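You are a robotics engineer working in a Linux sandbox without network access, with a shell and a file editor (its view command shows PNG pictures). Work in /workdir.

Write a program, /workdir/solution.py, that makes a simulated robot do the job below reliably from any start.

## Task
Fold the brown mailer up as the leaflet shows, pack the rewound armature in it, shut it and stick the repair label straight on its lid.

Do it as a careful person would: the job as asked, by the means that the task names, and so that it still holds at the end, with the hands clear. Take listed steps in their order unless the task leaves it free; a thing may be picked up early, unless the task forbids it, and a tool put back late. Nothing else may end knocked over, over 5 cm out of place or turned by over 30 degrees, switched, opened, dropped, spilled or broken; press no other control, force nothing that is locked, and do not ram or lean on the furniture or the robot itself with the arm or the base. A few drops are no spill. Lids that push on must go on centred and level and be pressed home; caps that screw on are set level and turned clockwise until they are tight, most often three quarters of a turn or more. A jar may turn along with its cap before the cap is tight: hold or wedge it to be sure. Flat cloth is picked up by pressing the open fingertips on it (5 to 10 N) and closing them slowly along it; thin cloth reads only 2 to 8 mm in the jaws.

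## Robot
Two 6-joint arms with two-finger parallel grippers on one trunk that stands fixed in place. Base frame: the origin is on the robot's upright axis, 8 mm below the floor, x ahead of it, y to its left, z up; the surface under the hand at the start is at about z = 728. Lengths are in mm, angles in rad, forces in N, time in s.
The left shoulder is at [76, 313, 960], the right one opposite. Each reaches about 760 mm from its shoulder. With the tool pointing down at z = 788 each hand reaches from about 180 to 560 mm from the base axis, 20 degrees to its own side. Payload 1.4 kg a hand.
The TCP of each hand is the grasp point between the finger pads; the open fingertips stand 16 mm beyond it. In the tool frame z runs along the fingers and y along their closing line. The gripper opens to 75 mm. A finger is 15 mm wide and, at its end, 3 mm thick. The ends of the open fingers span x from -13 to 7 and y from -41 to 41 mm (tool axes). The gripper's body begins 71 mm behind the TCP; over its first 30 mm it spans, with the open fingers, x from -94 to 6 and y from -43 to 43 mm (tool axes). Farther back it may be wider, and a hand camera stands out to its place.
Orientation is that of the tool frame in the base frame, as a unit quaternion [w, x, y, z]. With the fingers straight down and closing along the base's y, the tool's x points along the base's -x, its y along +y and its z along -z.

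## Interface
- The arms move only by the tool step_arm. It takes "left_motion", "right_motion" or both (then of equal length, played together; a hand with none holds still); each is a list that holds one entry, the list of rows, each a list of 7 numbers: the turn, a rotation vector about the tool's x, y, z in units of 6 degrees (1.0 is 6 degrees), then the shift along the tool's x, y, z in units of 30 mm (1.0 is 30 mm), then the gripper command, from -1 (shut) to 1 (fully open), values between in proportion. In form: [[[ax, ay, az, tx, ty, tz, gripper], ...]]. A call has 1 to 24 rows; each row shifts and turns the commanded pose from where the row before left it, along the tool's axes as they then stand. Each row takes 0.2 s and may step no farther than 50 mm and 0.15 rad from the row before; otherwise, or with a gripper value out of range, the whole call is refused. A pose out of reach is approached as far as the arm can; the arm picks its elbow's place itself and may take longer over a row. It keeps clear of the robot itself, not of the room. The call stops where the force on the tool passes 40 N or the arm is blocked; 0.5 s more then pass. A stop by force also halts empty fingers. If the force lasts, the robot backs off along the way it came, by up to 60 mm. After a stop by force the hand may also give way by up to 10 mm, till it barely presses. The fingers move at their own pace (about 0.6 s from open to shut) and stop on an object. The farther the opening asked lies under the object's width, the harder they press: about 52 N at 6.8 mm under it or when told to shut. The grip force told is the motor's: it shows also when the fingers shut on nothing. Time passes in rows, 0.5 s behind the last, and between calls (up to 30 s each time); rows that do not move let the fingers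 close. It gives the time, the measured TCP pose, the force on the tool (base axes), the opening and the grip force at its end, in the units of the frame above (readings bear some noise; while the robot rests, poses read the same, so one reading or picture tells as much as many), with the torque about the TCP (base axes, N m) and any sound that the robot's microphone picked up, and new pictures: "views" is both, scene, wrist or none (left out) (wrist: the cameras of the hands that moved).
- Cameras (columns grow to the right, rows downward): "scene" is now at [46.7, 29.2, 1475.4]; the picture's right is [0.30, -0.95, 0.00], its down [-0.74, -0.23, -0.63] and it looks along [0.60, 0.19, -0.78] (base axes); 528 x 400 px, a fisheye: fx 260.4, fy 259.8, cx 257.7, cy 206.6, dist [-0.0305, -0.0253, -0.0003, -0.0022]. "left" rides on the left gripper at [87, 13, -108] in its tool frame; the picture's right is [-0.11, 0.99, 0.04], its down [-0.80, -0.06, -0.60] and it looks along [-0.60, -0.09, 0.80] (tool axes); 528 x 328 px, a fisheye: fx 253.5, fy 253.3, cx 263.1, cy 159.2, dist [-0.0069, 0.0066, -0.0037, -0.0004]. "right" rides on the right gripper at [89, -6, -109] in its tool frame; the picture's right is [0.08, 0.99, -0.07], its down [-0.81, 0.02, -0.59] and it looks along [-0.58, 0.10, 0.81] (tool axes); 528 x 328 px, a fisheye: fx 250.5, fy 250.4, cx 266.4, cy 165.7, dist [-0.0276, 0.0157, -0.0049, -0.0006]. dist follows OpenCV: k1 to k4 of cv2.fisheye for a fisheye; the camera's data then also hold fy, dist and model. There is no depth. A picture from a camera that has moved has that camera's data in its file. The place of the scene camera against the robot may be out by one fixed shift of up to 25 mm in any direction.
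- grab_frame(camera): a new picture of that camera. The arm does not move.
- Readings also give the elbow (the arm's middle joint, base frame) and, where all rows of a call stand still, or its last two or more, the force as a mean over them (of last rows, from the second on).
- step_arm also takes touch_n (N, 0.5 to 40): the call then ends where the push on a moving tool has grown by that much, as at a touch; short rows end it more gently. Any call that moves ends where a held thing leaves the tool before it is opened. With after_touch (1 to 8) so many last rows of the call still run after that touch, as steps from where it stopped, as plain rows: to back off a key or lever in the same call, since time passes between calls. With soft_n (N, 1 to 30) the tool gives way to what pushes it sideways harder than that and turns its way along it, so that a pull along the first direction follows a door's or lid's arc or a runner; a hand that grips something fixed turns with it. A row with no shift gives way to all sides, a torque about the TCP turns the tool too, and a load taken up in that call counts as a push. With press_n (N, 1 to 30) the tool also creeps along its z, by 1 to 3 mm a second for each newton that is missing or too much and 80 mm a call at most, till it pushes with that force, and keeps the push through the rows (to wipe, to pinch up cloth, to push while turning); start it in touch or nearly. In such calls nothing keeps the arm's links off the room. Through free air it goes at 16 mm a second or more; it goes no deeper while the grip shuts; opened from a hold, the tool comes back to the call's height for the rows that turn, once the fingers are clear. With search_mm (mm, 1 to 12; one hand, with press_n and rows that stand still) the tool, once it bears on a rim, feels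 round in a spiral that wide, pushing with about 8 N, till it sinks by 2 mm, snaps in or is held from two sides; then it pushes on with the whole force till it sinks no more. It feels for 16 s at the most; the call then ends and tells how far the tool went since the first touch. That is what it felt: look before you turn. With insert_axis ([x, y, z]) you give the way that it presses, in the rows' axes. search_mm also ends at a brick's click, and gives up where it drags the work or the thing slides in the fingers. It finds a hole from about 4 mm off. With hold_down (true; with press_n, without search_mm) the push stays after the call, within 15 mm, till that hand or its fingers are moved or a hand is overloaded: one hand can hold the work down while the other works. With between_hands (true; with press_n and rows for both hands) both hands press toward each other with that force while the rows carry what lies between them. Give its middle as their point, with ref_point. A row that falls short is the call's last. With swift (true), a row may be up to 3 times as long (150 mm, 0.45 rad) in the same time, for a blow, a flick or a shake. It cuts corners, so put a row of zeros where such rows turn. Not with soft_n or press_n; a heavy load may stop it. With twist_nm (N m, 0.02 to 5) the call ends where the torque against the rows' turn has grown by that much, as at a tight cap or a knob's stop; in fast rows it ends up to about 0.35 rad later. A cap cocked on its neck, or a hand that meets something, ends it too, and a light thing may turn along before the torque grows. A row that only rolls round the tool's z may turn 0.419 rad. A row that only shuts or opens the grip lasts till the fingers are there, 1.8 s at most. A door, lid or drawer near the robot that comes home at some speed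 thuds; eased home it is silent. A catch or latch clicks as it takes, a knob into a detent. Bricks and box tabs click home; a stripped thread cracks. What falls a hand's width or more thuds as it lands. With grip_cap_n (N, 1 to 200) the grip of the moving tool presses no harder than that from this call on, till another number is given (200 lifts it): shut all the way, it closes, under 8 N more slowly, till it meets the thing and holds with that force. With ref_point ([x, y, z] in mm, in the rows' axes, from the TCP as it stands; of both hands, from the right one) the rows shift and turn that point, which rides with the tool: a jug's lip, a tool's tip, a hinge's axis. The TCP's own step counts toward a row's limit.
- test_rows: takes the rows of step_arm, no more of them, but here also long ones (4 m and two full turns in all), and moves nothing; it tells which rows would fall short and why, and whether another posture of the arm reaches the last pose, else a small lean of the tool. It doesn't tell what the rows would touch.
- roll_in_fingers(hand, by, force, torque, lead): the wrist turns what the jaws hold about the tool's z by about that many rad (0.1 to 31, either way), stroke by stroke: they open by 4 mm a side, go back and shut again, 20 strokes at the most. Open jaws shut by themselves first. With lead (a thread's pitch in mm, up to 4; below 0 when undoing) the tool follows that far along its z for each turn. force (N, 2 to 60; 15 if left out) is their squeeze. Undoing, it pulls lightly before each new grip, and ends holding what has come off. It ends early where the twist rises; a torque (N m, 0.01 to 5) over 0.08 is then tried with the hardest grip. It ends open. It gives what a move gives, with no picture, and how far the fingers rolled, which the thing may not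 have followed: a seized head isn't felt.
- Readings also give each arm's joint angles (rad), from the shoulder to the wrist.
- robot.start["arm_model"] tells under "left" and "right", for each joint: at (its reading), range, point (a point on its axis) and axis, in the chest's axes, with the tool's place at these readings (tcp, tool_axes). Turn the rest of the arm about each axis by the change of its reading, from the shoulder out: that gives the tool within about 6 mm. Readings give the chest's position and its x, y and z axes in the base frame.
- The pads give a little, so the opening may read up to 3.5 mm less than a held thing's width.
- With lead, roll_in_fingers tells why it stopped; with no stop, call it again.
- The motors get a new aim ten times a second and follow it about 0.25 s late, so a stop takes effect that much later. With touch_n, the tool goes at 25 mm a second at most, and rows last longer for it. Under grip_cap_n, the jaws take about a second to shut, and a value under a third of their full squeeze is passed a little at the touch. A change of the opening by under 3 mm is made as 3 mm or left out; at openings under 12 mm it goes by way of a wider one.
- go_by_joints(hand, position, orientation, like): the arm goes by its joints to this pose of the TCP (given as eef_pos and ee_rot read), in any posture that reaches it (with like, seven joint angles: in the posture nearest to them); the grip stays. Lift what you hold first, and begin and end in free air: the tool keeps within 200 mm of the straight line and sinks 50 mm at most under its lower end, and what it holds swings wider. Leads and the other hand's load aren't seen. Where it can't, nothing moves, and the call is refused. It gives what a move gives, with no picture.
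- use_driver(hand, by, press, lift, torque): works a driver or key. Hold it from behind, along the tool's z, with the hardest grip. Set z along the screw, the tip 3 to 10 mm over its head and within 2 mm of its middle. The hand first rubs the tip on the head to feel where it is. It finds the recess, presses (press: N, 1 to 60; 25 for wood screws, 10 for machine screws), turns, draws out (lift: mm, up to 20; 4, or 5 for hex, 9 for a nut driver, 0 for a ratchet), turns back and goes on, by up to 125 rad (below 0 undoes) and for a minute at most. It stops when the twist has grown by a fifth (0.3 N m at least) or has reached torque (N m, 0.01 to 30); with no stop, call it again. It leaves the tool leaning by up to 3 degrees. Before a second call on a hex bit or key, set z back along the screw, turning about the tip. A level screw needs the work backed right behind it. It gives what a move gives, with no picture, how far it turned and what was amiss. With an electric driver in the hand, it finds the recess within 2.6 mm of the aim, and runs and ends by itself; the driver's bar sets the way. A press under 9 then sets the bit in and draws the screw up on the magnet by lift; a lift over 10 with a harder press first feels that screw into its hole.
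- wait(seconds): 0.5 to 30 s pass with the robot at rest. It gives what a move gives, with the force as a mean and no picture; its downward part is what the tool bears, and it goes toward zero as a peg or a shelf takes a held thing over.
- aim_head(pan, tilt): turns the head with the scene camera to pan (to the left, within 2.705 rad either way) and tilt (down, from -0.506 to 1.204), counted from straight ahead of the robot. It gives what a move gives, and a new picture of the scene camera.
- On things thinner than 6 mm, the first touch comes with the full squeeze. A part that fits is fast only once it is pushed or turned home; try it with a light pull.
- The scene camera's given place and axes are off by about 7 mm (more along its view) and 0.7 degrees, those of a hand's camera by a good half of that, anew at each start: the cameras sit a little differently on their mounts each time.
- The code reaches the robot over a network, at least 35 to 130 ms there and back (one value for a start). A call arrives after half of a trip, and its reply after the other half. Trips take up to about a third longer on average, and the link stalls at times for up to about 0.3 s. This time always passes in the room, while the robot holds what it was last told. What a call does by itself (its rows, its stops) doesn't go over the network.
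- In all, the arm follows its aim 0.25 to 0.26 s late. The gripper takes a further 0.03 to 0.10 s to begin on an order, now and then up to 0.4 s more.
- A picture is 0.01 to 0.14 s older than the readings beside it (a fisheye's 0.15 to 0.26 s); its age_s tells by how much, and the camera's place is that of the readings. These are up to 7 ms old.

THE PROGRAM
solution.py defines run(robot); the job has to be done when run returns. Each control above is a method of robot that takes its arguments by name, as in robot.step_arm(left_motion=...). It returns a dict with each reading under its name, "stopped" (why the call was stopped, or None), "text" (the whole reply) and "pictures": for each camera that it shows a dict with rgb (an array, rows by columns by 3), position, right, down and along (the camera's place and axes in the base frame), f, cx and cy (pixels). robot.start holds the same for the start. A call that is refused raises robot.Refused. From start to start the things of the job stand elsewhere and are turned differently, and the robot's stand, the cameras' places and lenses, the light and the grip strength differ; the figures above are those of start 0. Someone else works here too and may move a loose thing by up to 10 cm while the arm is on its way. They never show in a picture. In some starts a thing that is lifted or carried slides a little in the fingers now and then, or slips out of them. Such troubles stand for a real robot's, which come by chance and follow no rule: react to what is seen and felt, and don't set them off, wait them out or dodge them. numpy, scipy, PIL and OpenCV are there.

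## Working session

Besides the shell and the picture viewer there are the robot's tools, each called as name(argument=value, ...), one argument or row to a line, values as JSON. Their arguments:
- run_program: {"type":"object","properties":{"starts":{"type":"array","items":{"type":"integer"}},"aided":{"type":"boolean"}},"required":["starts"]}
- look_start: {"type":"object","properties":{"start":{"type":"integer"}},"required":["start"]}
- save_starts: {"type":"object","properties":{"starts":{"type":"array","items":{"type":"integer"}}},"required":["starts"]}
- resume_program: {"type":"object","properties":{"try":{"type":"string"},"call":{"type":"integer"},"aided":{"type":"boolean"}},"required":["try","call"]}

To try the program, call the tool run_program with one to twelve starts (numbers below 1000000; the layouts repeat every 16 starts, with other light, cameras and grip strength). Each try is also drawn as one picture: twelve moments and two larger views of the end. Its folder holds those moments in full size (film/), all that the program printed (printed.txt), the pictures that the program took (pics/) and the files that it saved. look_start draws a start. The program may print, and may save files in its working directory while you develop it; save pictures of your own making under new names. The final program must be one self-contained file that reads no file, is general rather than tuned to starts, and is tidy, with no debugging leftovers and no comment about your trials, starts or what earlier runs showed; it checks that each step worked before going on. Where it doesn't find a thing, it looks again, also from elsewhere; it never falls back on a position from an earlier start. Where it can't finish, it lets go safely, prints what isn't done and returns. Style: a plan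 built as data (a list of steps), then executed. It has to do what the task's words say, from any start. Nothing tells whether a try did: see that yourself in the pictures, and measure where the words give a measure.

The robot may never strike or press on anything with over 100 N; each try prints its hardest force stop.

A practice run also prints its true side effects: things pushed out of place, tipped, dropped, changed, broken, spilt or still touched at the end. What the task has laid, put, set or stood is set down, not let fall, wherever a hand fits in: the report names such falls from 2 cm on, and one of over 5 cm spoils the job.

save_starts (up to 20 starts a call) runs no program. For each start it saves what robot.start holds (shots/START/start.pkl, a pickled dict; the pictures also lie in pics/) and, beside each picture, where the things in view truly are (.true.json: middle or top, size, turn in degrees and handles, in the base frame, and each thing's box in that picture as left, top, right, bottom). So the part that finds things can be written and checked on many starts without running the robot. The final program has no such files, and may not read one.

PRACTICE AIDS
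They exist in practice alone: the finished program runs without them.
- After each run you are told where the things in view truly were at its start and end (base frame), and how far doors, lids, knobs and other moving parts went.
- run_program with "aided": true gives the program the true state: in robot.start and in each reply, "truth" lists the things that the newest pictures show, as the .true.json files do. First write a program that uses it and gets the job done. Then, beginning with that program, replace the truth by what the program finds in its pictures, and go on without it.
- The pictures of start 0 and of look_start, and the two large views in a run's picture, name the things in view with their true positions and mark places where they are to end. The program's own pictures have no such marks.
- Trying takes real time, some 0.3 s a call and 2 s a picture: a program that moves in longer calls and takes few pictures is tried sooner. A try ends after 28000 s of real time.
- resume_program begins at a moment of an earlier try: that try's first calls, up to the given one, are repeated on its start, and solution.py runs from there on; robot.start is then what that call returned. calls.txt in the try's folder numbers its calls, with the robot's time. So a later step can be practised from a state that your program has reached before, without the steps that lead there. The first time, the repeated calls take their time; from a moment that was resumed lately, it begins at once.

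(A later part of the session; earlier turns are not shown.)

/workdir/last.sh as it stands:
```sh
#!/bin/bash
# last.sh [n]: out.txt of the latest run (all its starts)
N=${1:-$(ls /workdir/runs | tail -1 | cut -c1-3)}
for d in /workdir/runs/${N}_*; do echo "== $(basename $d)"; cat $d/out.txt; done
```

resume_program(
  try="087_start16",
  call=387,
  aided=true,
)

```text
start 16: the program ran to its end; ended at 679 s after 60 calls; force stops 0; side effects: post box flap is still touched; picture: runs/090_start16/film.png
truly, at the start (base frame, mm): brown mailer middle [391.0, 82.0, 729.0], turned 83.0 degrees; rewound armature middle [510.0, 301.0, 746.0], turned -170.0 degrees; brown mailer inside top [387.0, 83.0, 731.0], turned 83.0 degrees; repair label middle [393.0, -305.0, 803.0], turned -73.0 degrees; brown mailer left back ear middle [302.0, -22.0, 729.0], turned to 0.0 degrees (shut 90.0, open 0.0); brown mailer left lid wing middle [228.0, -6.0, 729.0], turned to 0.0 degrees (shut 90.0, open 0.0); brown mailer left wall top middle [370.0, -77.0, 729.0], turned to -0.0 degrees (shut 90.0, open 0.0); brown mailer left inner wall middle [366.0, -109.0, 729.0], turned to -0.0 degrees (shut 90.0, open 0.0); brown mailer left outer wall middle [374.0, -44.0, 729.0], turned to -0.0 degrees (shut 90.0, open 0.0); brown mailer back wall middle [315.0, 92.0, 729.0], turned to -0.0 degrees (shut 90.0, open 0.0); brown mailer lid middle [241.0, 102.0, 729.0], turned to -0.0 degrees (shut 90.0, open 0.0); brown mailer left front ear middle [450.0, -41.0, 729.0], turned to -0.0 degrees (shut 90.0, open 0.0); brown mailer tuck flap middle [171.0, 111.0, 729.0], turned to -0.0 degrees (shut 90.0, open 0.0); label feeder middle [441.0, -290.0, 765.0],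 turned -73.0 degrees; brown mailer front wall middle [466.0, 73.0, 729.0], turned to -0.0 degrees (shut 90.0, open 0.0); brown mailer right lid wing middle [256.0, 209.0, 729.0], turned to 0.0 degrees (shut 90.0, open 0.0)
truly, at the end (base frame, mm): brown mailer middle [368.0, 257.0, 730.0], turned -87.0 degrees; rewound armature middle [395.0, 256.0, 749.0], turned 94.0 degrees; brown mailer inside top [372.0, 258.0, 731.0], turned -87.0 degrees; repair label middle [393.0, -305.0, 803.0], turned -73.0 degrees; brown mailer left lid wing middle [389.0, 346.0, 832.0], turned to 88.8 degrees (shut 90.0, open 0.0); brown mailer tuck flap middle [389.0, 259.0, 886.0], turned to 70.0 degrees (shut 90.0, open 0.0); brown mailer lid middle [415.0, 260.0, 833.0], turned to 3.2 degrees (shut 90.0, open 0.0); brown mailer left wall top middle [363.0, 352.0, 789.0], turned to 94.2 degrees (shut 90.0, open 0.0); brown mailer left inner wall middle [363.0, 349.0, 760.0], turned to 85.1 degrees (shut 90.0, open 0.0); brown mailer left outer wall middle [362.0, 356.0, 760.0], turned to 89.5 degrees (shut 90.0, open 0.0); brown mailer back wall middle [415.0, 260.0, 759.0], turned to 89.0 degrees (shut 90.0, open 0.0); brown mailer right lid wing middle [399.0, 173.0, 832.0], turned to 91.5 degrees (shut 90.0, open 0.0); brown mailer front wall middle [321.0, 255.0, 760.0], turned to 89.5 degrees (shut 90.0, open 0.0); brown mailer right wall top middle [374.0, 162.0, 789.0], turned to 94.5 degrees (shut 90.0, open 0.0); brown mailer right inner wall middle [374.0, 166.0, 760.0], turned to 84.8 degrees (shut 90.0, open 0.0); brown mailer right outer wall middle [374.0, 159.0, 760.0], turned to 89.5 degrees (shut 90.0, open 0.0)
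truly, parts that move: brown mailer left back ear turns from 90 (shut) to 0 (open) degrees: 0 at the start, -21.3 to 156.5 on the way, 89.4 at the end; brown mailer left lid wing turns from 90 (shut) to 0 (open) degrees: 0 at the start, -1.3 to 171.6 on the way, 88.8 at the end; brown mailer left wall top turns from 90 (shut) to 0 (open) degrees: -0 at the start, -1.5 to 98.5 on the way, 94.2 at the end; brown mailer left inner wall turns from 90 (shut) to 0 (open) degrees: -0 at the start, -1.4 to 110.6 on the way, 85.1 at the end; brown mailer left outer wall turns from 90 (shut) to 0 (open) degrees: -0 at the start, -0 to 90.5 on the way, 89.5 at the end; brown mailer back wall turns from 90 (shut) to 0 (open) degrees: -0 at the start, -0 to 145.5 on the way, 89 at the end; brown mailer lid turns from 90 (shut) to 0 (open) degrees: -0 at the start, -2 to 30.9 on the way, 3.2 at the end; brown mailer left front ear turns from 90 (shut) to 0 (open) degrees: -0 at the start, -15.5 to 171 on the way, 89.4 at the end
```

```bash
cd /workdir && ./last.sh; cat dev/labreach.py
```

```text
== 090_start16
 look B=90 Lbe=89 Lfe=89 Li=85(90) Lw=89 Lo=90 Lt=94(90) Rbe=89 Rfe=89 Ri=85(90) Rw=92(100) Ro=90 Rt=95(90) |  .tuck err -0,8,-1 F=90 tuck=78 | #402 15:fold_tuck (408, 124, -84) err 1,8,0 tuck=44 | 
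 look err 1,0,2 |  .wedge [0. -4. -1.] lid=8 tuck=61 |  .wedge [-1. -3. -0.] lid=12 tuck=78 |  .wedge [-2. 6. -4.] lid=4 tuck=134 |  .wedge [-3. 9. -12.] tuck=141 |  .wedge [-3. 9. 2.] err 1,-18,2 lid=18 tuck=134 |  .wedge [-1. 11. 8.] err 1,-19,2 lid=31 tuck=117 |  .pressed False err 2,-30,2 tilt 3 lid=14 tuck=86 | STOPPED row 3 (left hand): the held thing left the tool; the commanded pose is now [(1662, 'perform'), (1625, 'shut_lid')] |  look err -1,-2,1 lid=3(88) tuck=70(90) | #447 16:shut_lid (368, 257, -87) err -1,-2,1 | 
cpu 10.6 | import sys; sys.path.insert(0,'/workdir/dev')
from core import *
import geo
HAND=np.array([(x,y,z) for x,ys,z in ((6,43,-87),(-94,43,-87),(6,43,-117),(-94,43,-117),(105,25,-110),(105,25,-145),(60,25,-145)) for y in(-ys,ys)],float)
def grip(s,inc,psi,c,r=8,dz=0):
    tile=hinge((-11,0,0),Y,inc)
    return Pose((0,0,dz))*tile*Pose((-11-r,s*24,0),turn(Z,-psi)@hand(-90,0,90)@turn(Z,0 if c>0 else 180))
def margin(a,pose,F,table,half):
    best=None
    for q6 in (-1.5,1.5):
        q,ok=a.solve(pose,vec(0,.5,1.5,1,1.57,q6))
        if ok: break
    if not ok: return -99
    P=pose(HAND); pts=a.chain(q)[0]
    d=lambda p:np.hypot(np.maximum(p[:,0]-160,0),np.maximum(p[:,2]-893,0)).min()
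    base=np.hypot(P[:,0]-60,P[:,1]+300).min()-60
    Q=F.inverse()(P); over=np.maximum.reduce([Q[:,2],half[0]-Q[:,0],Q[:,0]-half[1],abs(Q[:,1])-half[2]]).min()
    return min(d(P)-10,d(pts[3:])-45,base,over-8,P[:,2].min()-table-10,2*np.degrees(np.minimum(q-a.low,a.high-q)).min())
for k in range(16):
    d,T=geo.load(k); a=Arm('right',d); 
    x,y,h=[(393,-305,17),(325,-393,-12),(546,-177,4),(336,-315,-4),(428,-301,-19),(468,-492,34),(635,-89,-18),(413,-435,36),(262,-366,-16),(492,-316,28),(414,-255,-32),(581,-209,37),(509,-291,-17),(467,-336,15),(488,-410,-8),(502,-206,26)][k]
    F=flat_pose(x,y,797,h); out=[]
    for c in (1,-1):
        for psi in (-25,0,25,45):
            ok=[f"{inc}" for inc in (35,50,60,70,80) if min(margin(a,F*grip(1 if psi>=0 else -1,inc,psi,c,r,dz),F,722,(-9,112,62)) for r,dz in((8,0),(8,70)))>8]
            out.append(f"{c:+d}/{psi}:"+(ok[0]+'-'+ok[-1] if ok else '--'))
    print(k,' '.join(out))
for h in (-8,0,8):
    F=flat_pose(390,-10,784,h); out=[]
    for c in (1,-1):
        for psi in (-25,0,25,45):
            ok=[f"{inc}" for inc in (25,35,50,60,70,80) if min(margin(a,F*grip(1 if psi>=0 else -1,inc,psi,c,r,dz),F,722,(-50,50,120)) for r,dz in((8,0),(8,70)))>8]
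            out.append(f"{c:+d}/{psi}:"+(ok[0]+'-'+ok[-1] if ok else '--'))
    print('box',h,' '.join(out))
```

```bash
cd /workdir && ls && wc -l src/*.py dev/*.py
```

```text
__pycache__
build.sh
cal
dev
exp
last.sh
mk.sh
pics
runs
shots
solution.py
src
start0
tmp
   111 src/a_base.py
   239 src/b_arm.py
    77 src/c_mailer.py
   163 src/d_vision.py
   107 src/e_track.py
    89 src/f_things.py
   139 src/g_job.py
   133 src/h_place.py
   198 src/i_walls.py
   156 src/j_sides.py
   107 src/k_pack.py
   113 src/l_lid.py
    44 src/z_plan.py
    16 dev/arm16.py
    31 dev/bodyfit.py
    17 dev/cal7.py
    17 dev/col.py
  1804 dev/core.py
     8 dev/crop.py
    65 dev/devtools.py
    27 dev/droop.py
    34 dev/dry.py
     9 dev/ed.py
    11 dev/ev.py
    17 dev/evarm.py
    15 dev/evfit.py
    13 dev/evspot.py
    54 dev/fit0.py
    27 dev/geo.py
    51 dev/harness.py
    25 dev/kin0.py
    30 dev/kin1.py
    27 dev/kin2.py
    15 dev/kin3.py
    31 dev/kin4.py
    15 dev/kin5.py
    34 dev/labreach.py
    27 dev/lib0.py
    31 dev/looks.py
    29 dev/mkset.py
    12 dev/mont.py
     1 dev/once.py
    14 dev/reach.py
    12 dev/rec.py
    16 dev/show.py
    14 dev/showmap.py
    10 dev/showset.py
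    20 dev/stiff.py
    14 dev/tab.py
     6 dev/tail.py
    13 dev/top16.py
  4288 total
```

```bash
cd /workdir && cat src/a_base.py src/b_arm.py
```

```text
"""Fold a roll-end mailer, pack an armature in it, shut it and label its lid.

Lengths are in mm, forces in N; angles are in degrees unless they are joint angles or rotation vectors.
The mailer's own frame has its origin on the bench under the middle of its floor, x along its length,
y toward the lid and z up.
"""
import math
import re
from collections import namedtuple
from functools import cached_property

import cv2
import numpy as np
from scipy import ndimage
from scipy.optimize import least_squares

X, Y, Z = np.eye(3)
ZERO = np.zeros(3)


class Trouble(Exception):
    """A step did not work."""


# ---------------------------------------------------------------- geometry

def vec(*values):
    return np.array(values, float)


def norm(v):
    return float(np.linalg.norm(v))


def unit(v):
    return np.asarray(v, float) / norm(v)


def sin(degrees):
    return math.sin(math.radians(degrees))


def cos(degrees):
    return math.cos(math.radians(degrees))


def bearing(v):
    return math.degrees(math.atan2(v[1], v[0]))


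def wrap(degrees, period=360.0):
    return (degrees + period / 2) % period - period / 2


def rotation(rotvec):
    return cv2.Rodrigues(np.asarray(rotvec, float))[0]


def rotvec(matrix):
    """Rotation vector of a matrix, exact also for very small turns."""
    half = vec(matrix[2, 1] - matrix[1, 2], matrix[0, 2] - matrix[2, 0], matrix[1, 0] - matrix[0, 1]) / 2
    sine, cosine = norm(half), (np.trace(matrix) - 1) / 2
    if cosine < -0.9:
        return cv2.Rodrigues(np.ascontiguousarray(matrix))[0].ravel()
    return half * math.atan2(sine, cosine) / sine if sine > 1e-12 else half


def turn(axis, degrees):
    return rotation(unit(axis) * math.radians(degrees))


class Pose:
    """A frame: its origin p and its axes, the columns of R."""

    def __init__(self, p=ZERO, R=np.eye(3)):
        self.p, self.R = np.array(p, float), np.array(R, float)

    def __call__(self, points):
        return np.asarray(points, float) @ self.R.T + self.p

    def __mul__(self, other):
        return Pose(self(other.p), self.R @ other.R)

    def inverse(self):
        return Pose(-self.R.T @ self.p, self.R.T)

    def nudged(self, twist):
        """Turned about its origin by twist[:3] and shifted by twist[3:]."""
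        return Pose(self.p + twist[3:], rotation(twist[:3]) @ self.R)

    def twist_to(self, other):
        return np.r_[rotvec(other.R @ self.R.T), other.p - self.p]

    def toward(self, other, share):
        return self.nudged(share * self.twist_to(other))

    @property
    def yaw(self):
        return bearing(self.R[:, 0])


def flat_pose(x, y, z, yaw):
    return Pose((x, y, z), turn(Z, yaw))


def hinge(point, axis, degrees):
    """The motion of turning about a line."""
    R = turn(axis, degrees)
    return Pose(np.asarray(point, float) - R @ point, R)


# ---------------------------------------------------------------- the arms

TIP = vec(0, 0, 16)                                  # the fingertips, from the TCP
FINGER = np.array([(x, y, z) for z, xs, ys in ((3, (-14, 8), (-2, 6)), (-87, (-94, 8), (-2, 34))) for x in xs for y in ys])
SPRINGS = vec(80, 80, 80, 10, 10, 10) * 1000         # N mm per rad
STICTION = np.radians([0.15, 0.33, 0.25, 0.23, 0.32, 0.2])
ELBOW_BENT = vec(-9, -9, 0.6, -9, -9, -9)            # a straighter arm is too inexact
LINK_MASSES = vec(1.47, 0.98, 0.47, 0.4, 0.6)
# How far each term of an arm's error is expected to be from nothing.
ERROR_TERMS = {
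    "zero": vec(0.01, 0.015, 0.015, 0.06, 0.05, 0.05),
    "sag": vec(0.001, 0.002, 0.002, 0.006, 0.006, 0.006),
    "play": vec(0.001, 0.001, 0.001, 0.003, 0.003, 0.004),
    "shift": vec(15, 15, 15),
    "stand": vec(0.008, 0.008, 0.004, 3, 3, 3),
    "camera": vec(0.006, 0.006, 0.006, 3, 3, 3),
}

# The robot refuses to bring these balls (x, y, z from the fingertips, radius) onto the edge of its own chest plate.
HAND_BALLS = np.array([(2, 0, -13, 55), (100, 0, -141, 54), (-31, 0, -94, 97), (-50, 0, -250, 90)])
PLATE_X, PLATE_Z = 125.0, (801.0, 848.0)

# Where the fingertips are to be, the force that they are to exert there, their opening, and a torque (N mm).
Aim = namedtuple("Aim", "pose force gap torque", defaults=(ZERO, None, ZERO))


def between(a, b, share):
    return Aim(a.pose.toward(b.pose, share), *(u + share * (v - u) for u, v in zip(a[1:], b[1:])))


def rows_between(a, b, speed):
    twist, force = a.pose.twist_to(b.pose), b.force - a.force
    way = max(norm(twist[3:] + 1.5 * force), 240 * norm(twist[:3]), abs(b.gap - a.gap))
    return max(1, math.ceil(way / (0.2 * speed)), math.ceil(norm(force) / 3))


def subdivided(goals, speed):
    """The aims, row by row, that take the arms through the goals."""
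    last, steps = {arm: arm.aim for arm in goals[0]}, []
    for goal in goals:
        goal = {arm: aim._replace(gap=last[arm].gap) if aim.gap is None else aim for arm, aim in goal.items()}
        count = max(rows_between(last[arm], aim, speed) for arm, aim in goal.items())
        steps += [{arm: between(last[arm], aim, (k + 1) / count) for arm, aim in goal.items()} for k in range(count)]
        last = goal
    return steps


def clear_of_plate(pose):
    x, _, z = pose(HAND_BALLS[:, :3]).T
    return (np.hypot(np.maximum(x - PLATE_X, 0), z - np.clip(z, *PLATE_Z)) > HAND_BALLS[:, 3]).all()


class Arm:
    """Kinematics of one arm, with the errors between its readings and where it truly is."""

    def __init__(self, name, start):
        model = start["arm_model"][name]
        used = [i for i, (low, high) in enumerate(model["range"]) if high > low]
        chest = vec(*start["chest position"])
        self.name, self.used = name, used
        self.side = 1 if name == "left" else -1
        self.rest = vec(*model["at"])[used]
        self.low, self.high = np.array(model["range"])[used].T
        self.points = np.array(model["point"])[used] + chest
        self.axes = np.array([unit(model["axis"][i]) for i in used])
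        u, _, v = np.linalg.svd(np.array(model["tool_axes"]).T)
        self.tool = Pose(model["tcp"] + chest, u @ v) * Pose(TIP)
        self.errors = {key: 0 * spread for key, spread in ERROR_TERMS.items()}
        self.q = self.rest.copy()
        self.read(start)
        self.command = self.reading
        self.aim = Aim(self.pose, ZERO, 75.0)
        self.aim_q = self.q.copy()
        self.lead = np.zeros(6)
        self.trim = np.zeros(6)

    def chain(self, q):
        """Joint points, joint axes and the fingertips' pose by the maker's model."""
        R, t, points, axes = np.eye(3), ZERO, [], []
        for point, axis, angle in zip(self.points, self.axes, q - self.rest):
            points.append(R @ point + t)
            axes.append(R @ axis)
            R = R @ rotation(axis * angle)
            t = points[-1] - R @ point
        return np.array(points), np.array(axes), Pose(t, R) * self.tool

    def jacobian(self, q):
        points, axes, tip = self.chain(q)
        return np.c_[axes, np.cross(axes, tip.p - points)].T

    def posture(self, q):
        """What the errors depend on: gravity's torque on each joint and the joints' rates per shift of the tool."""
        points, axes, tip = self.chain(q)
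        middles = np.vstack([(points[1:4] + points[2:5]) / 2, points[5], tip((-40, 0, -96))])
        moments = np.array([LINK_MASSES[max(j - 1, 0):] @ (middles[max(j - 1, 0):] - points[j]) for j in range(6)])
        torque = 0.00981 * (axes[:, 1] * moments[:, 0] - axes[:, 0] * moments[:, 1])
        return torque, np.linalg.pinv(np.c_[axes, np.cross(axes, tip.p - points)].T)[:, 3:]

    def true_pose(self, q, errors=None, posture=None):
        """Where the fingertips truly are at the joint readings q."""
        e = errors or self.errors
        torque, rates = posture or self.posture(q)
        tip = self.chain(q + e["zero"] + e["sag"] * torque + e["play"] * np.tanh(torque / 0.05))[2]
        # The shift fades where the arm is nearly stretched.
        shift = e["shift"] * min(1.0, 0.1 / (np.abs(rates @ e["shift"]).max() + 1e-9))
        lean = rotation(e["stand"][:3])
        return Pose(self.points[0] + lean @ (tip.p - self.points[0]) + e["stand"][3:] + shift, lean @ tip.R)

    def solve(self, pose, q, true=True):
        """Joint readings near q that give the pose, and whether they do. Out of reach, the tool leans."""
        weights = vec(40, 40, 40, 1, 1, 1)
        low, high = (np.maximum(self.low + 0.04, ELBOW_BENT), self.high - 0.04) if true else (-9.0, 9.0)
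        for _ in range(40):
            twist = (self.true_pose(q) if true else self.chain(q)[2]).twist_to(pose)
            if norm(twist * weights) < 0.005:
                break
            J = self.jacobian(q) * weights[:, None]
            for _ in range(3):
                step = np.linalg.solve(J.T @ J + 4 * np.eye(6), J.T @ (twist * weights))
                J[:, ((q <= low) & (step < 0)) | ((q >= high) & (step > 0))] = 0
            last, q = q, np.clip(q + step * min(1.0, 0.3 / np.abs(step).max()), low, high)
            if np.abs(q - last).max() < 1e-5:
                break
        return q, norm(twist[:3]) < 0.01 and norm(twist[3:]) < 1.0

    def read(self, reply):
        w, *xyz = reply[self.name + "_ee_rot"]
        R = rotation(unit(xyz) * 2 * math.atan2(norm(xyz), w))
        self.reading = Pose(reply[self.name + "_eef_pos"], R) * Pose(TIP)
        self.q = self.solve(self.reading, vec(*reply[self.name + "_joint angles"])[self.used], true=False)[0]
        self.gap = reply[self.name + "_grip_width"]
        self.pose = self.true_pose(self.q)

    def set_errors(self, errors):
        self.errors = errors
        self.pose = self.true_pose(self.q)
        self.aim = self.aim._replace(pose=self.true_pose(self.aim_q))

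    def push(self):
        """The force that the joints' springs put on the fingertips."""
        strain = self.solve(self.command, self.q, true=False)[0] - self.q
        levers = self.jacobian(self.q)[3:].T / SPRINGS[:, None]
        return np.linalg.lstsq(levers, strain, rcond=None)[0]

    def row_to(self, aim):
        """Make aim the arm's aim; gives the row that commands it."""
        for lean in range(0, 40, 2):
            q, reached = self.solve(Pose(aim.pose.p, turn(Y, lean) @ aim.pose.R), self.aim_q)
            strain = self.jacobian(q).T @ np.r_[aim.torque, aim.force] / SPRINGS
            if clear_of_plate(self.chain(q + strain)[2]):
                break
        if not reached or lean: unreached(self, aim, q, lean)  # DEV
        self.lead = np.clip(self.lead + 2 * (q - self.aim_q), -STICTION, STICTION)
        self.trim = self.trim * math.exp(-norm(q - self.aim_q) / 0.15)
        self.aim, self.aim_q = aim, q
        strained = np.clip(q + self.lead + self.trim + strain, self.low + 0.01, self.high - 0.01)
        step = self.command.inverse() * self.chain(strained)[2]
        step = Pose(TIP) * step * Pose(-TIP)
        spin = rotvec(step.R)
        share = min(1.0, 0.149 / (norm(spin) + 1e-9), 49.5 / (norm(step.p) + 1e-9))
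        self.command = self.command * Pose(-TIP) * Pose(share * step.p, rotation(share * spin)) * Pose(TIP)
        return [float(v) for v in (*(share * spin / math.radians(6)), *(share * step.p / 30), aim.gap / 37.5 - 1)]


class Rig:
    """Both arms, moved by aims."""

    def __init__(self, robot):
        self.robot = robot
        self.left, self.right = self.arms = [Arm(name, robot.start) for name in ("left", "right")]
        self.heard = ""

    def take(self, reply):
        for arm in self.arms:
            arm.read(reply)
        self.heard += reply["text"]
        return reply

    def move(self, aims, speed=150.0, pause=0, **options):
        """Take each arm through its list of aims; the lists are played together."""
        paths = {arm: [path] if isinstance(path, Aim) else list(path) for arm, path in aims.items()}
        steps = subdivided([{arm: path[min(k, len(path) - 1)] for arm, path in paths.items()}
                            for k in range(max(map(len, paths.values())) + pause)], speed)
        stops = 0
        while steps:
            rows = {arm.name + "_motion": [[arm.row_to(step[arm]) for step in steps[:24]]] for arm in steps[0]}
            reply = self.take(self.robot.step_arm(**rows, **options))
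            if not reply["stopped"] and "short by" not in reply["text"]:
                steps = steps[24:]
                continue
            stopped(reply)  # DEV
            stops += 1
            kept = {arm: arm.aim for arm in self.arms}
            for arm in self.arms:
                self.jump(arm, arm.pose)
            # A jolt passes, and a flap that springs from the closing jaws is reported like a lost load.
            passing = re.search(r"row (\d+).*(left the tool|passed its limit)", reply["stopped"] or "")
            if not passing or stops > 2:
                raise Trouble("an arm was stopped on its way")
            steps = subdivided([{**kept, **step} for step in steps[int(passing.group(1)):] or steps[-1:]], 0.7 * speed)

    def grip(self, arm, squeeze):
        """Shut the fingers with that force, and wait until they have come to rest."""
        for _ in range(4):
            before = arm.gap
            self.move({arm: arm.aim._replace(gap=0)}, 400, grip_cap_n=squeeze)
            if arm.gap < CARD or before - arm.gap < 0.5:
                return

    def jump(self, arm, pose):
        """Go a short way by the joints; the command is then known exactly."""
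        q, _ = arm.solve(pose, arm.q)
        command = arm.chain(q)[2]
        spin = rotvec(command.R)
        quaternion = [math.cos(norm(spin) / 2), *(unit(spin) * math.sin(norm(spin) / 2))]
        like = np.zeros(7)
        like[arm.used] = q
        self.take(self.robot.go_by_joints(hand=arm.name, position=command(-TIP).tolist(),
                                          orientation=[float(v) for v in quaternion], like=like.tolist()))
        arm.command, arm.aim_q, arm.aim = command, q, Aim(pose, ZERO, arm.aim.gap)
        arm.lead, arm.trim = np.zeros(6), np.zeros(6)

    def settle(self, *arms, within=0.8, tries=4):
        """In free air, trim the commands until the fingertips are at their aims."""
        for _ in range(tries):
            off = [arm for arm in arms if norm(arm.pose.p - arm.aim.pose.p) > within]
            if not off:
                return
            for arm in off:
                arm.trim = np.clip(arm.trim + 0.7 * (arm.aim_q - arm.q), -0.03, 0.03)
            self.move({arm: arm.aim for arm in off})


def hand(heading, pitch=0.0, roll=0.0):
    """Axes of a hand that points down. Its camera looks toward heading; pitch swings the fingertips
    forward, roll swings them to the left."""
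    return turn(Z, heading) @ turn(X, roll) @ turn(Y, -pitch) @ np.diag([-1.0, 1.0, -1.0])
```

```bash
cd /workdir && cat src/c_mailer.py src/e_track.py src/g_job.py
```

```text
# ---------------------------------------------------------------- the mailer

CARD = 3.0                                           # thickness
FRONT_Y, BACK_Y, LID_Y, TUCK_Y, END_Y = -46.4, 46.4, 105.4, 195.2, 247.4
WING_X, EAR_X, OUTER_X, TOP_X, INNER_X, END_X = 87.0, 95.0, 98.2, 157.3, 164.0, 221.5
WALL = 58.5                                          # from a wall's crease to its upper edge

# A panel hangs on its parent by a crease through point along axis. Its outline runs clockwise in the flat blank.
Panel = namedtuple("Panel", "parent point axis outline")


def mirrored(outline):
    return [(-x, y) for x, y in reversed(outline)]


def make_panels():
    def whole(half):
        return half + mirrored(half)

    panels = {
        "floor": Panel(None, (0, 0), X, whole([(OUTER_X, BACK_Y), (OUTER_X, FRONT_Y)])),
        "front": Panel("floor", (0, FRONT_Y), -X,
                       whole([(EAR_X, FRONT_Y), (EAR_X, -104.8), (11, -104.8), (8, -97.5), (2, -94.3)])),
        "back": Panel("floor", (0, BACK_Y), X, whole([(EAR_X, LID_Y), (EAR_X, BACK_Y)])),
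        "lid": Panel("back", (0, LID_Y), X, whole([(WING_X, TUCK_Y), (WING_X, LID_Y)])),
        "tuck": Panel("lid", (0, TUCK_Y), X,
                      whole([(60, END_Y), (69, 245.5), (76, 241), (81, 234), (83, 226), (83, TUCK_Y)])),
    }
    right = {
        "outer": ("floor", OUTER_X, [(OUTER_X, 48), (TOP_X, 48), (TOP_X, -48), (OUTER_X, -48)]),
        "top": ("outer", TOP_X, [(TOP_X, 44), (INNER_X, 44), (INNER_X, -44), (TOP_X, -44)]),
        "inner": ("top", INNER_X, [(INNER_X, 43.8), (END_X, 41.5), (END_X, -41.5), (INNER_X, -43.8)]),
        "front ear": ("front", EAR_X, [(EAR_X, -49.5), (133, -49.5), (136.5, -53), (136.5, -87.5), (111, -102.3),
                                       (EAR_X, -103)]),
        "back ear": ("back", EAR_X, [(EAR_X, 103), (111, 102.3), (136.5, 87.5), (136.5, 53), (133, 49.5),
                                     (EAR_X, 49.5)]),
        "wing": ("lid", WING_X, [(WING_X, 187.5), (137, 171), (137, 146), (129, 134.5), (119, 123.5), (108, 115),
                                 (97, 110), (WING_X, 108)]),
    }
    for side in (1, -1):
        for name, (parent, x, outline) in right.items():
            panels[name, side] = Panel((parent, side) if parent in right else parent, (side * x, 0), -side * Y,
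                                       outline if side > 0 else mirrored(outline))
    return panels


PANELS = make_panels()


def panel_poses(folds):
    """For each panel the motion that takes it from the flat blank to its place; folds holds the creases' angles."""
    poses = {None: Pose()}
    for name, panel in PANELS.items():
        poses[name] = poses[panel.parent] * hinge((*panel.point, CARD / 2), panel.axis, folds.get(name, 0.0))
    del poses[None]
    return poses


def edge_marks(name, step=4.0):
    """Points along a panel's outline in the flat blank, their outward normals, and which lie on a free edge."""
    outline = np.array(PANELS[name].outline, float)
    points, normals = [], []
    for a, b in zip(outline, np.roll(outline, -1, axis=0)):
        count = int(norm(b - a) // step)
        points += [a + (b - a) * (k + 0.5) / count for k in range(count)]
        normals += [unit((a[1] - b[1], b[0] - a[0]))] * count
    points, normals = np.array(points), np.array(normals)
    free = [all(cv2.pointPolygonTest(np.float32(panel.outline), tuple(map(float, beyond)), False) < 0
                for panel in PANELS.values()) for beyond in points + 4 * normals]
    return np.c_[points, np.full(len(points), CARD / 2)], np.c_[normals, np.zeros(len(points))], np.array(free)


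MARKS = {name: edge_marks(name) for name in PANELS}
BLANK_POINTS = np.vstack([points[free] for points, _, free in MARKS.values()])
BLANK_NORMALS = np.vstack([normals[free] for _, normals, free in MARKS.values()])


# ---------------------------------------------------------------- following the mailer while it is folded

NAMES = list(PANELS)
CORNERS = [np.array([(x, y, z) for x, y in panel.outline for z in (0, CARD)]) for panel in PANELS.values()]
EDGE_POINTS, EDGE_NORMALS, EDGE_FREE = (np.concatenate(part) for part in zip(*MARKS.values()))
EDGE_OWNERS = np.concatenate([np.full(len(points), k) for k, (points, _, _) in enumerate(MARKS.values())])
HALF = 260                                           # half the side of the maps below, at 1 mm a cell


def panel_map():
    cells = np.full((2 * HALF, 2 * HALF), 255, np.uint8)
    for k, panel in enumerate(PANELS.values()):
        cv2.fillPoly(cells, [np.int32(np.round(panel.outline)) + HALF], k)
    return cells


PANEL_MAP = panel_map()


class CloseUp:
    """A view redrawn without the lens's bend, centred on a point, with 1 mm to a pixel at that point."""

    def __init__(self, view, point, stuff=card):
        along = unit(point - view.pose.p)
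        right = unit(np.cross(view.pose.R[:, 1], along))
        self.pose = Pose(view.pose.p, np.c_[right, np.cross(along, right), along])
        self.focus = max(150.0, norm(point - view.pose.p))
        self.weight = min(1.0, 300 / self.focus)
        rows, columns = np.mgrid[-HALF:HALF, -HALF:HALF]
        pixels = view.project(self.pose(np.dstack([columns, rows, np.full(rows.shape, self.focus)])))
        self.evidence = view.sample(pixels, stuff(view))
        for corners in view.fingers:
            hidden = cv2.convexHull(np.int32(np.clip(self.project(corners), -9999, 9999)))
            cv2.fillConvexPoly(self.evidence, hidden, 0)
        self.inner = np.float32(ndimage.minimum_filter(self.evidence, 7) > 0)
        self.shade = view.sample(pixels, np.log(view.smooth[..., :2].sum(axis=2) + 30))

    def project(self, points):
        local = (points - self.pose.p) @ self.pose.R
        return HALF + self.focus * local[..., :2] / np.maximum(local[..., 2:], 10)

    def outline_score(self, slabs):
        """How much more card than background the slabs cover."""
        mask = np.zeros(self.evidence.shape, np.uint8)
        for corners in slabs:
            cv2.fillConvexPoly(mask, cv2.convexHull(np.int32(16 * self.project(corners))), 1, shift=4)
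        return cv2.mean(self.evidence, mask)[0] * cv2.countNonZero(mask)

    def edge_score(self, origins, axes):
        """How well the panels' visible edges lie on changes of shade within the card."""
        R, eye = axes[EDGE_OWNERS], self.pose.p
        points = origins[EDGE_OWNERS] + np.einsum("nij,nj->ni", R, EDGE_POINTS)
        outward, face = np.einsum("nij,nj->ni", R, EDGE_NORMALS), R[:, :, 2]
        rays = points - eye
        corner = -np.sign((rays * outward).sum(axis=1) * (rays * face).sum(axis=1))
        points = points + (CARD / 2 * corner * EDGE_FREE)[:, None] * face
        eyes, flat_rays = np.einsum("kij,ki->kj", axes, eye - origins)[:, None], (points - eye) @ axes
        share = (CARD / 2 - eyes[..., 2]) / (flat_rays[..., 2] + 1e-9)
        x, y = (np.clip(eyes[..., k] + share * flat_rays[..., k] + HALF + 0.5, 0, 2 * HALF - 1).astype(int)
                for k in (0, 1))
        seen = ~((PANEL_MAP[y, x] == np.arange(len(axes))[:, None]) & (share > 0) & (share < 0.98)).any(axis=0)
        pixels = self.project(points[seen])
        tangents = self.project(points[seen] + np.cross(outward[seen], face[seen])) - pixels
        lengths = np.linalg.norm(tangents, axis=1) + 1e-6
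        across = 1.2 * np.c_[-tangents[:, 1], tangents[:, 0]] / lengths[:, None]
        sides = np.float32([pixels + across, pixels - across])
        shade, inner = (cv2.remap(image, sides, None, cv2.INTER_LINEAR) for image in (self.shade, self.inner))
        step = (np.tanh(abs(shade[0] - shade[1]) / 0.15) - 0.25) * inner.min(axis=0)
        return float(step @ np.minimum(lengths, 1.0))


def climb(score, best, low, high, steps):
    """The values between low and high that score best: by sweeps, then by a cloud of trials that shrinks."""
    for k in 2 * list(range(len(best))):
        trials = np.tile(best, (int((high[k] - low[k]) / steps[k]) + 2, 1))
        trials[1:, k] = np.linspace(low[k], high[k], len(trials) - 1)
        best = max(trials, key=score)
    dice, spread = np.random.default_rng(0), np.diag((0.6 * steps) ** 2)
    for _ in range(12):
        trials = dice.multivariate_normal(best, spread, 24)
        elite = np.array(sorted(trials, key=score)[-5:])
        spread = 0.6 * spread + 0.4 * (elite - best).T @ (elite - best) / len(elite)
        best = elite.mean(axis=0)
    return best


def likeness(close_ups, box, folds):
    poses = [box * pose for pose in panel_poses(folds).values()]
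    slabs = [pose(corners) for pose, corners in zip(poses, CORNERS)]
    origins, axes = np.array([pose.p for pose in poses]), np.array([pose.R for pose in poses])
    return sum(view.weight * (view.outline_score(slabs) + 10 * view.edge_score(origins, axes)) for view in close_ups)


def fit_mailer(views, box, folds, ranges, reach=12.0):
    """The mailer's pose and folds that explain the views best; ranges names the creases that may have moved."""
    close_ups = [CloseUp(view, box((0, 10, 45))) for view in views]

    def unpack(x):
        return flat_pose(x[-3], x[-2], box.p[2], x[-1]), {**folds, **dict(zip(ranges, x))}

    place, slack = vec(*box.p[:2], box.yaw), vec(reach, reach, 3 + reach / 4)
    low, high = np.array([*ranges.values(), *zip(place - slack, place + slack)]).T
    guess = np.clip(vec(*(folds.get(name, 0) for name in ranges), *place), low, high)
    steps = vec(*[3] * len(ranges), *np.maximum(slack / 12, (3, 3, 1.5)))
    return unpack(climb(lambda x: likeness(close_ups, *unpack(x)), guess, low, high, steps))


# ---------------------------------------------------------------- what the robot knows, and how it looks

NEAREST = 190.0                                      # nearer than this, the robot's plate hides the bench
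CLEAR = 120.0                                        # above the bench, over all that lies or stands on it

# Places from which to search: the left hand's (the right one's is mirrored), and the head's pan and tilt.
LOOKOUTS = [((260, 440, 1000), 0.0, 1.05), ((290, 290, 1000), 0.0, 1.05), ((380, 440, 960), 0.0, 0.9)]

# Heading, pitch and roll of the right hand (the left one's are mirrored), and its distance from the blank.
FEW_SHOTS = [(0, 0, 10, 170), (45, 30, 0, 150), (95, 15, -10, 130), (0, 10, 40, 150)]
MANY_SHOTS = [(0, 0, 0, 130), (0, -10, 20, 100), (-35, 0, 35, 130), (0, 0, 55, 170), (0, 25, 45, 160), (0, 30, 0, 110),
              (45, 45, 0, 140), (45, 0, 0, 95), (95, 10, -30, 115), (95, 25, 0, 105), (95, 55, 0, 165),
              (130, 20, -35, 130)]


def require(condition, complaint):
    if not condition:
        raise Trouble(complaint)


def reaching(arm, point, axes):
    """The axes for a hand at point, leant outward if that is far off and inward if it is near the plate."""
    out = (point - 240 * axes[:, 2] - arm.points[0]) * (1, 1, 0)
    return turn(np.cross(out, Z), max(0, norm(out) - 440) / 4.2) @ turn(Y, np.clip((260 - point[0]) / 3, 0, 25)) @ axes


class Job(Rig):
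    """The robot and its knowledge of the things."""

    def __init__(self, robot):
        super().__init__(robot)
        self.level = robot.start["chest position"][2] - 240.0      # a guess until the hands' cameras have seen it
        self.head = Pose()                                         # from the scene camera's told pose to its true one
        self.box = self.armature = self.label = self.bench = None
        self.folds = {}
        self.within_reach = (cells_near(self.left.points[0], 690) | cells_near(self.right.points[0], 690)) \
            & (GRID[..., 0] > NEAREST)

    def view(self, arm=None):
        """A new picture by that arm's camera, or else by the scene camera."""
        name = arm.name if arm else "scene"
        view = View(self.robot.grab_frame(camera=name)["pictures"][name])
        if arm:
            view.pose = mounted(arm.pose, arm.reading.inverse() * view.told, arm.errors["camera"])
            view.fingers = [arm.pose((FINGER + Y * arm.gap / 2) * (1, side, 1)) for side in (1, -1)]
        else:
            view.pose = self.head * view.told
        return view

    def travel(self, aims, speed=220.0):
        """Take arms to their aims by a way that is clear of the things on the bench."""
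        def raised(aim):
            return Aim(Pose(np.maximum(aim.pose.p, (-np.inf, -np.inf, self.level + CLEAR)), aim.pose.R), ZERO, aim.gap)

        self.move({arm: [raised(arm.aim), raised(aim), aim] for arm, aim in aims.items()}, speed)

    def touch_down(self, aims, force=2.5):
        """Lower arms onto the bench at their aims; gives for each how far above its aim it came to rest."""
        self.move({arm: aim._replace(force=-force * Z) for arm, aim in aims.items()}, 30)
        return {arm: float(np.clip(arm.pose.p[2] - aim.pose.p[2], -8, 8)) for arm, aim in aims.items()}

    def park(self, *arms):
        self.travel({arm: Aim(Pose((330, arm.side * 330, self.level + 175), hand(-arm.side * 15)), gap=75)
                     for arm in arms})

    def let_go(self):
        """Ease off, open the fingers and draw both hands back."""
        for arm in 2 * self.arms:
            try:
                if arm.pose.p[2] < self.level + 170 or abs(arm.pose.p[1]) < 300:
                    eased = Aim(arm.pose, ZERO, min(75.0, arm.gap + 20) if arm.gap > 1 else 0.0)
                    self.move({arm: [eased._replace(gap=None), eased, Aim(arm.pose * Pose(-80 * Z))]}, 80, grip_cap_n=200)
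                    self.park(arm)
            except (Trouble, self.robot.Refused):
                continue

    def survey(self):
        """Find the flat blank, the armature, the label and the free room on the bench."""
        for (x, y, z), pan, tilt in LOOKOUTS:
            self.travel({arm: Aim(Pose((x, arm.side * y, z), hand(-arm.side * 30)), gap=75) for arm in self.arms})
            self.take(self.robot.aim_head(pan=pan, tilt=tilt))
            view = self.view()
            found = [spot(view, look, self.level, self.within_reach) for look in (BLANK_LOOK, ARMATURE_LOOK, LABEL_LOOK)]
            note("survey", [round(float(score), 2) for _, score in found])  # DEV
            if all(score > least for (_, score), least in zip(found, (0.25, 0.55, 0.55))):
                self.box, self.armature, self.label = (pose for pose, _ in found)
                self.box = fit_mailer([view], self.box, {}, {})[0]
                self.bench = Bench(view, self.box, self.armature, self.label)
                return
        raise Trouble("the blank, the armature or the label was not found")

    def find_blank(self):
        view = self.view()
        box, score = spot(view, BLANK_LOOK, self.level, cells_near(self.box.p, 250))
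        require(score > 0.2, "the blank was lost from sight")
        self.box = fit_mailer([view], box, {}, {})[0]
        return view

    def look(self, arms, ranges):
        """Learn the mailer's pose, and the angles of the creases in ranges, from the scene and these hands."""
        views = [self.view(arm) for arm in (None, *arms)]
        roughly = fit_mailer(views, self.box, self.folds, {}, reach=120)[0]
        start = roughly if moved_by(roughly, self.box) > 14 else self.box
        self.box, self.folds = fit_mailer(views, start, self.folds, ranges)
        report(self, " look")  # DEV

    def calibrate(self, looks):
        """Look at the flat blank from several sides, to learn where it and the hands truly are."""
        self.find_blank()
        shots, before = [], self.box
        target = before((0, 20, 0))
        target[0] = np.clip(400, target[0] - 50, target[0] + 90)
        for arm in self.arms:
            for heading, pitch, roll, distance in looks:
                pose = Pose(target, hand(-arm.side * heading, pitch, -arm.side * roll)) * Pose(-distance * Z)
                self.move({arm: Aim(pose, gap=75)}, 200, pause=2)
                view = self.view(arm)
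                box, score = spot(view, BLANK_LOOK, self.level, cells_near(before.p, 80), before.yaw + vec(-5, 0, 5))
                shot = Shot(arm, arm.q, arm.reading.inverse() * view.told, sight_blank(view, box))
                if shot.sighting.found > 0.15:
                    shots.append(shot)
            self.park(arm)
            require(sum(shot.arm is arm for shot in shots) > 0.6 * len(looks), "the blank was not seen well")
        view = self.find_blank()
        require(moved_by(before, self.box) < 6, "the blank was moved")
        box, errors, misfit = fit_errors(self.arms, shots, self.box)
        note("calib", len(shots), misfit)  # DEV
        require(misfit < 4, "the views of the blank do not agree")
        self.head = box * sight_blank(view, self.box, (0.01, 0.01, 0.01, 12, 12, 12)).pose * view.told.inverse()
        self.box, self.level = box, box.p[2]
        for arm in self.arms:
            arm.set_errors(errors[arm])


def moved_by(a, b):
    """How far the ends of the mailer are apart in two poses."""
    return norm(a.p - b.p) + 2 * abs(wrap(a.yaw - b.yaw))
```

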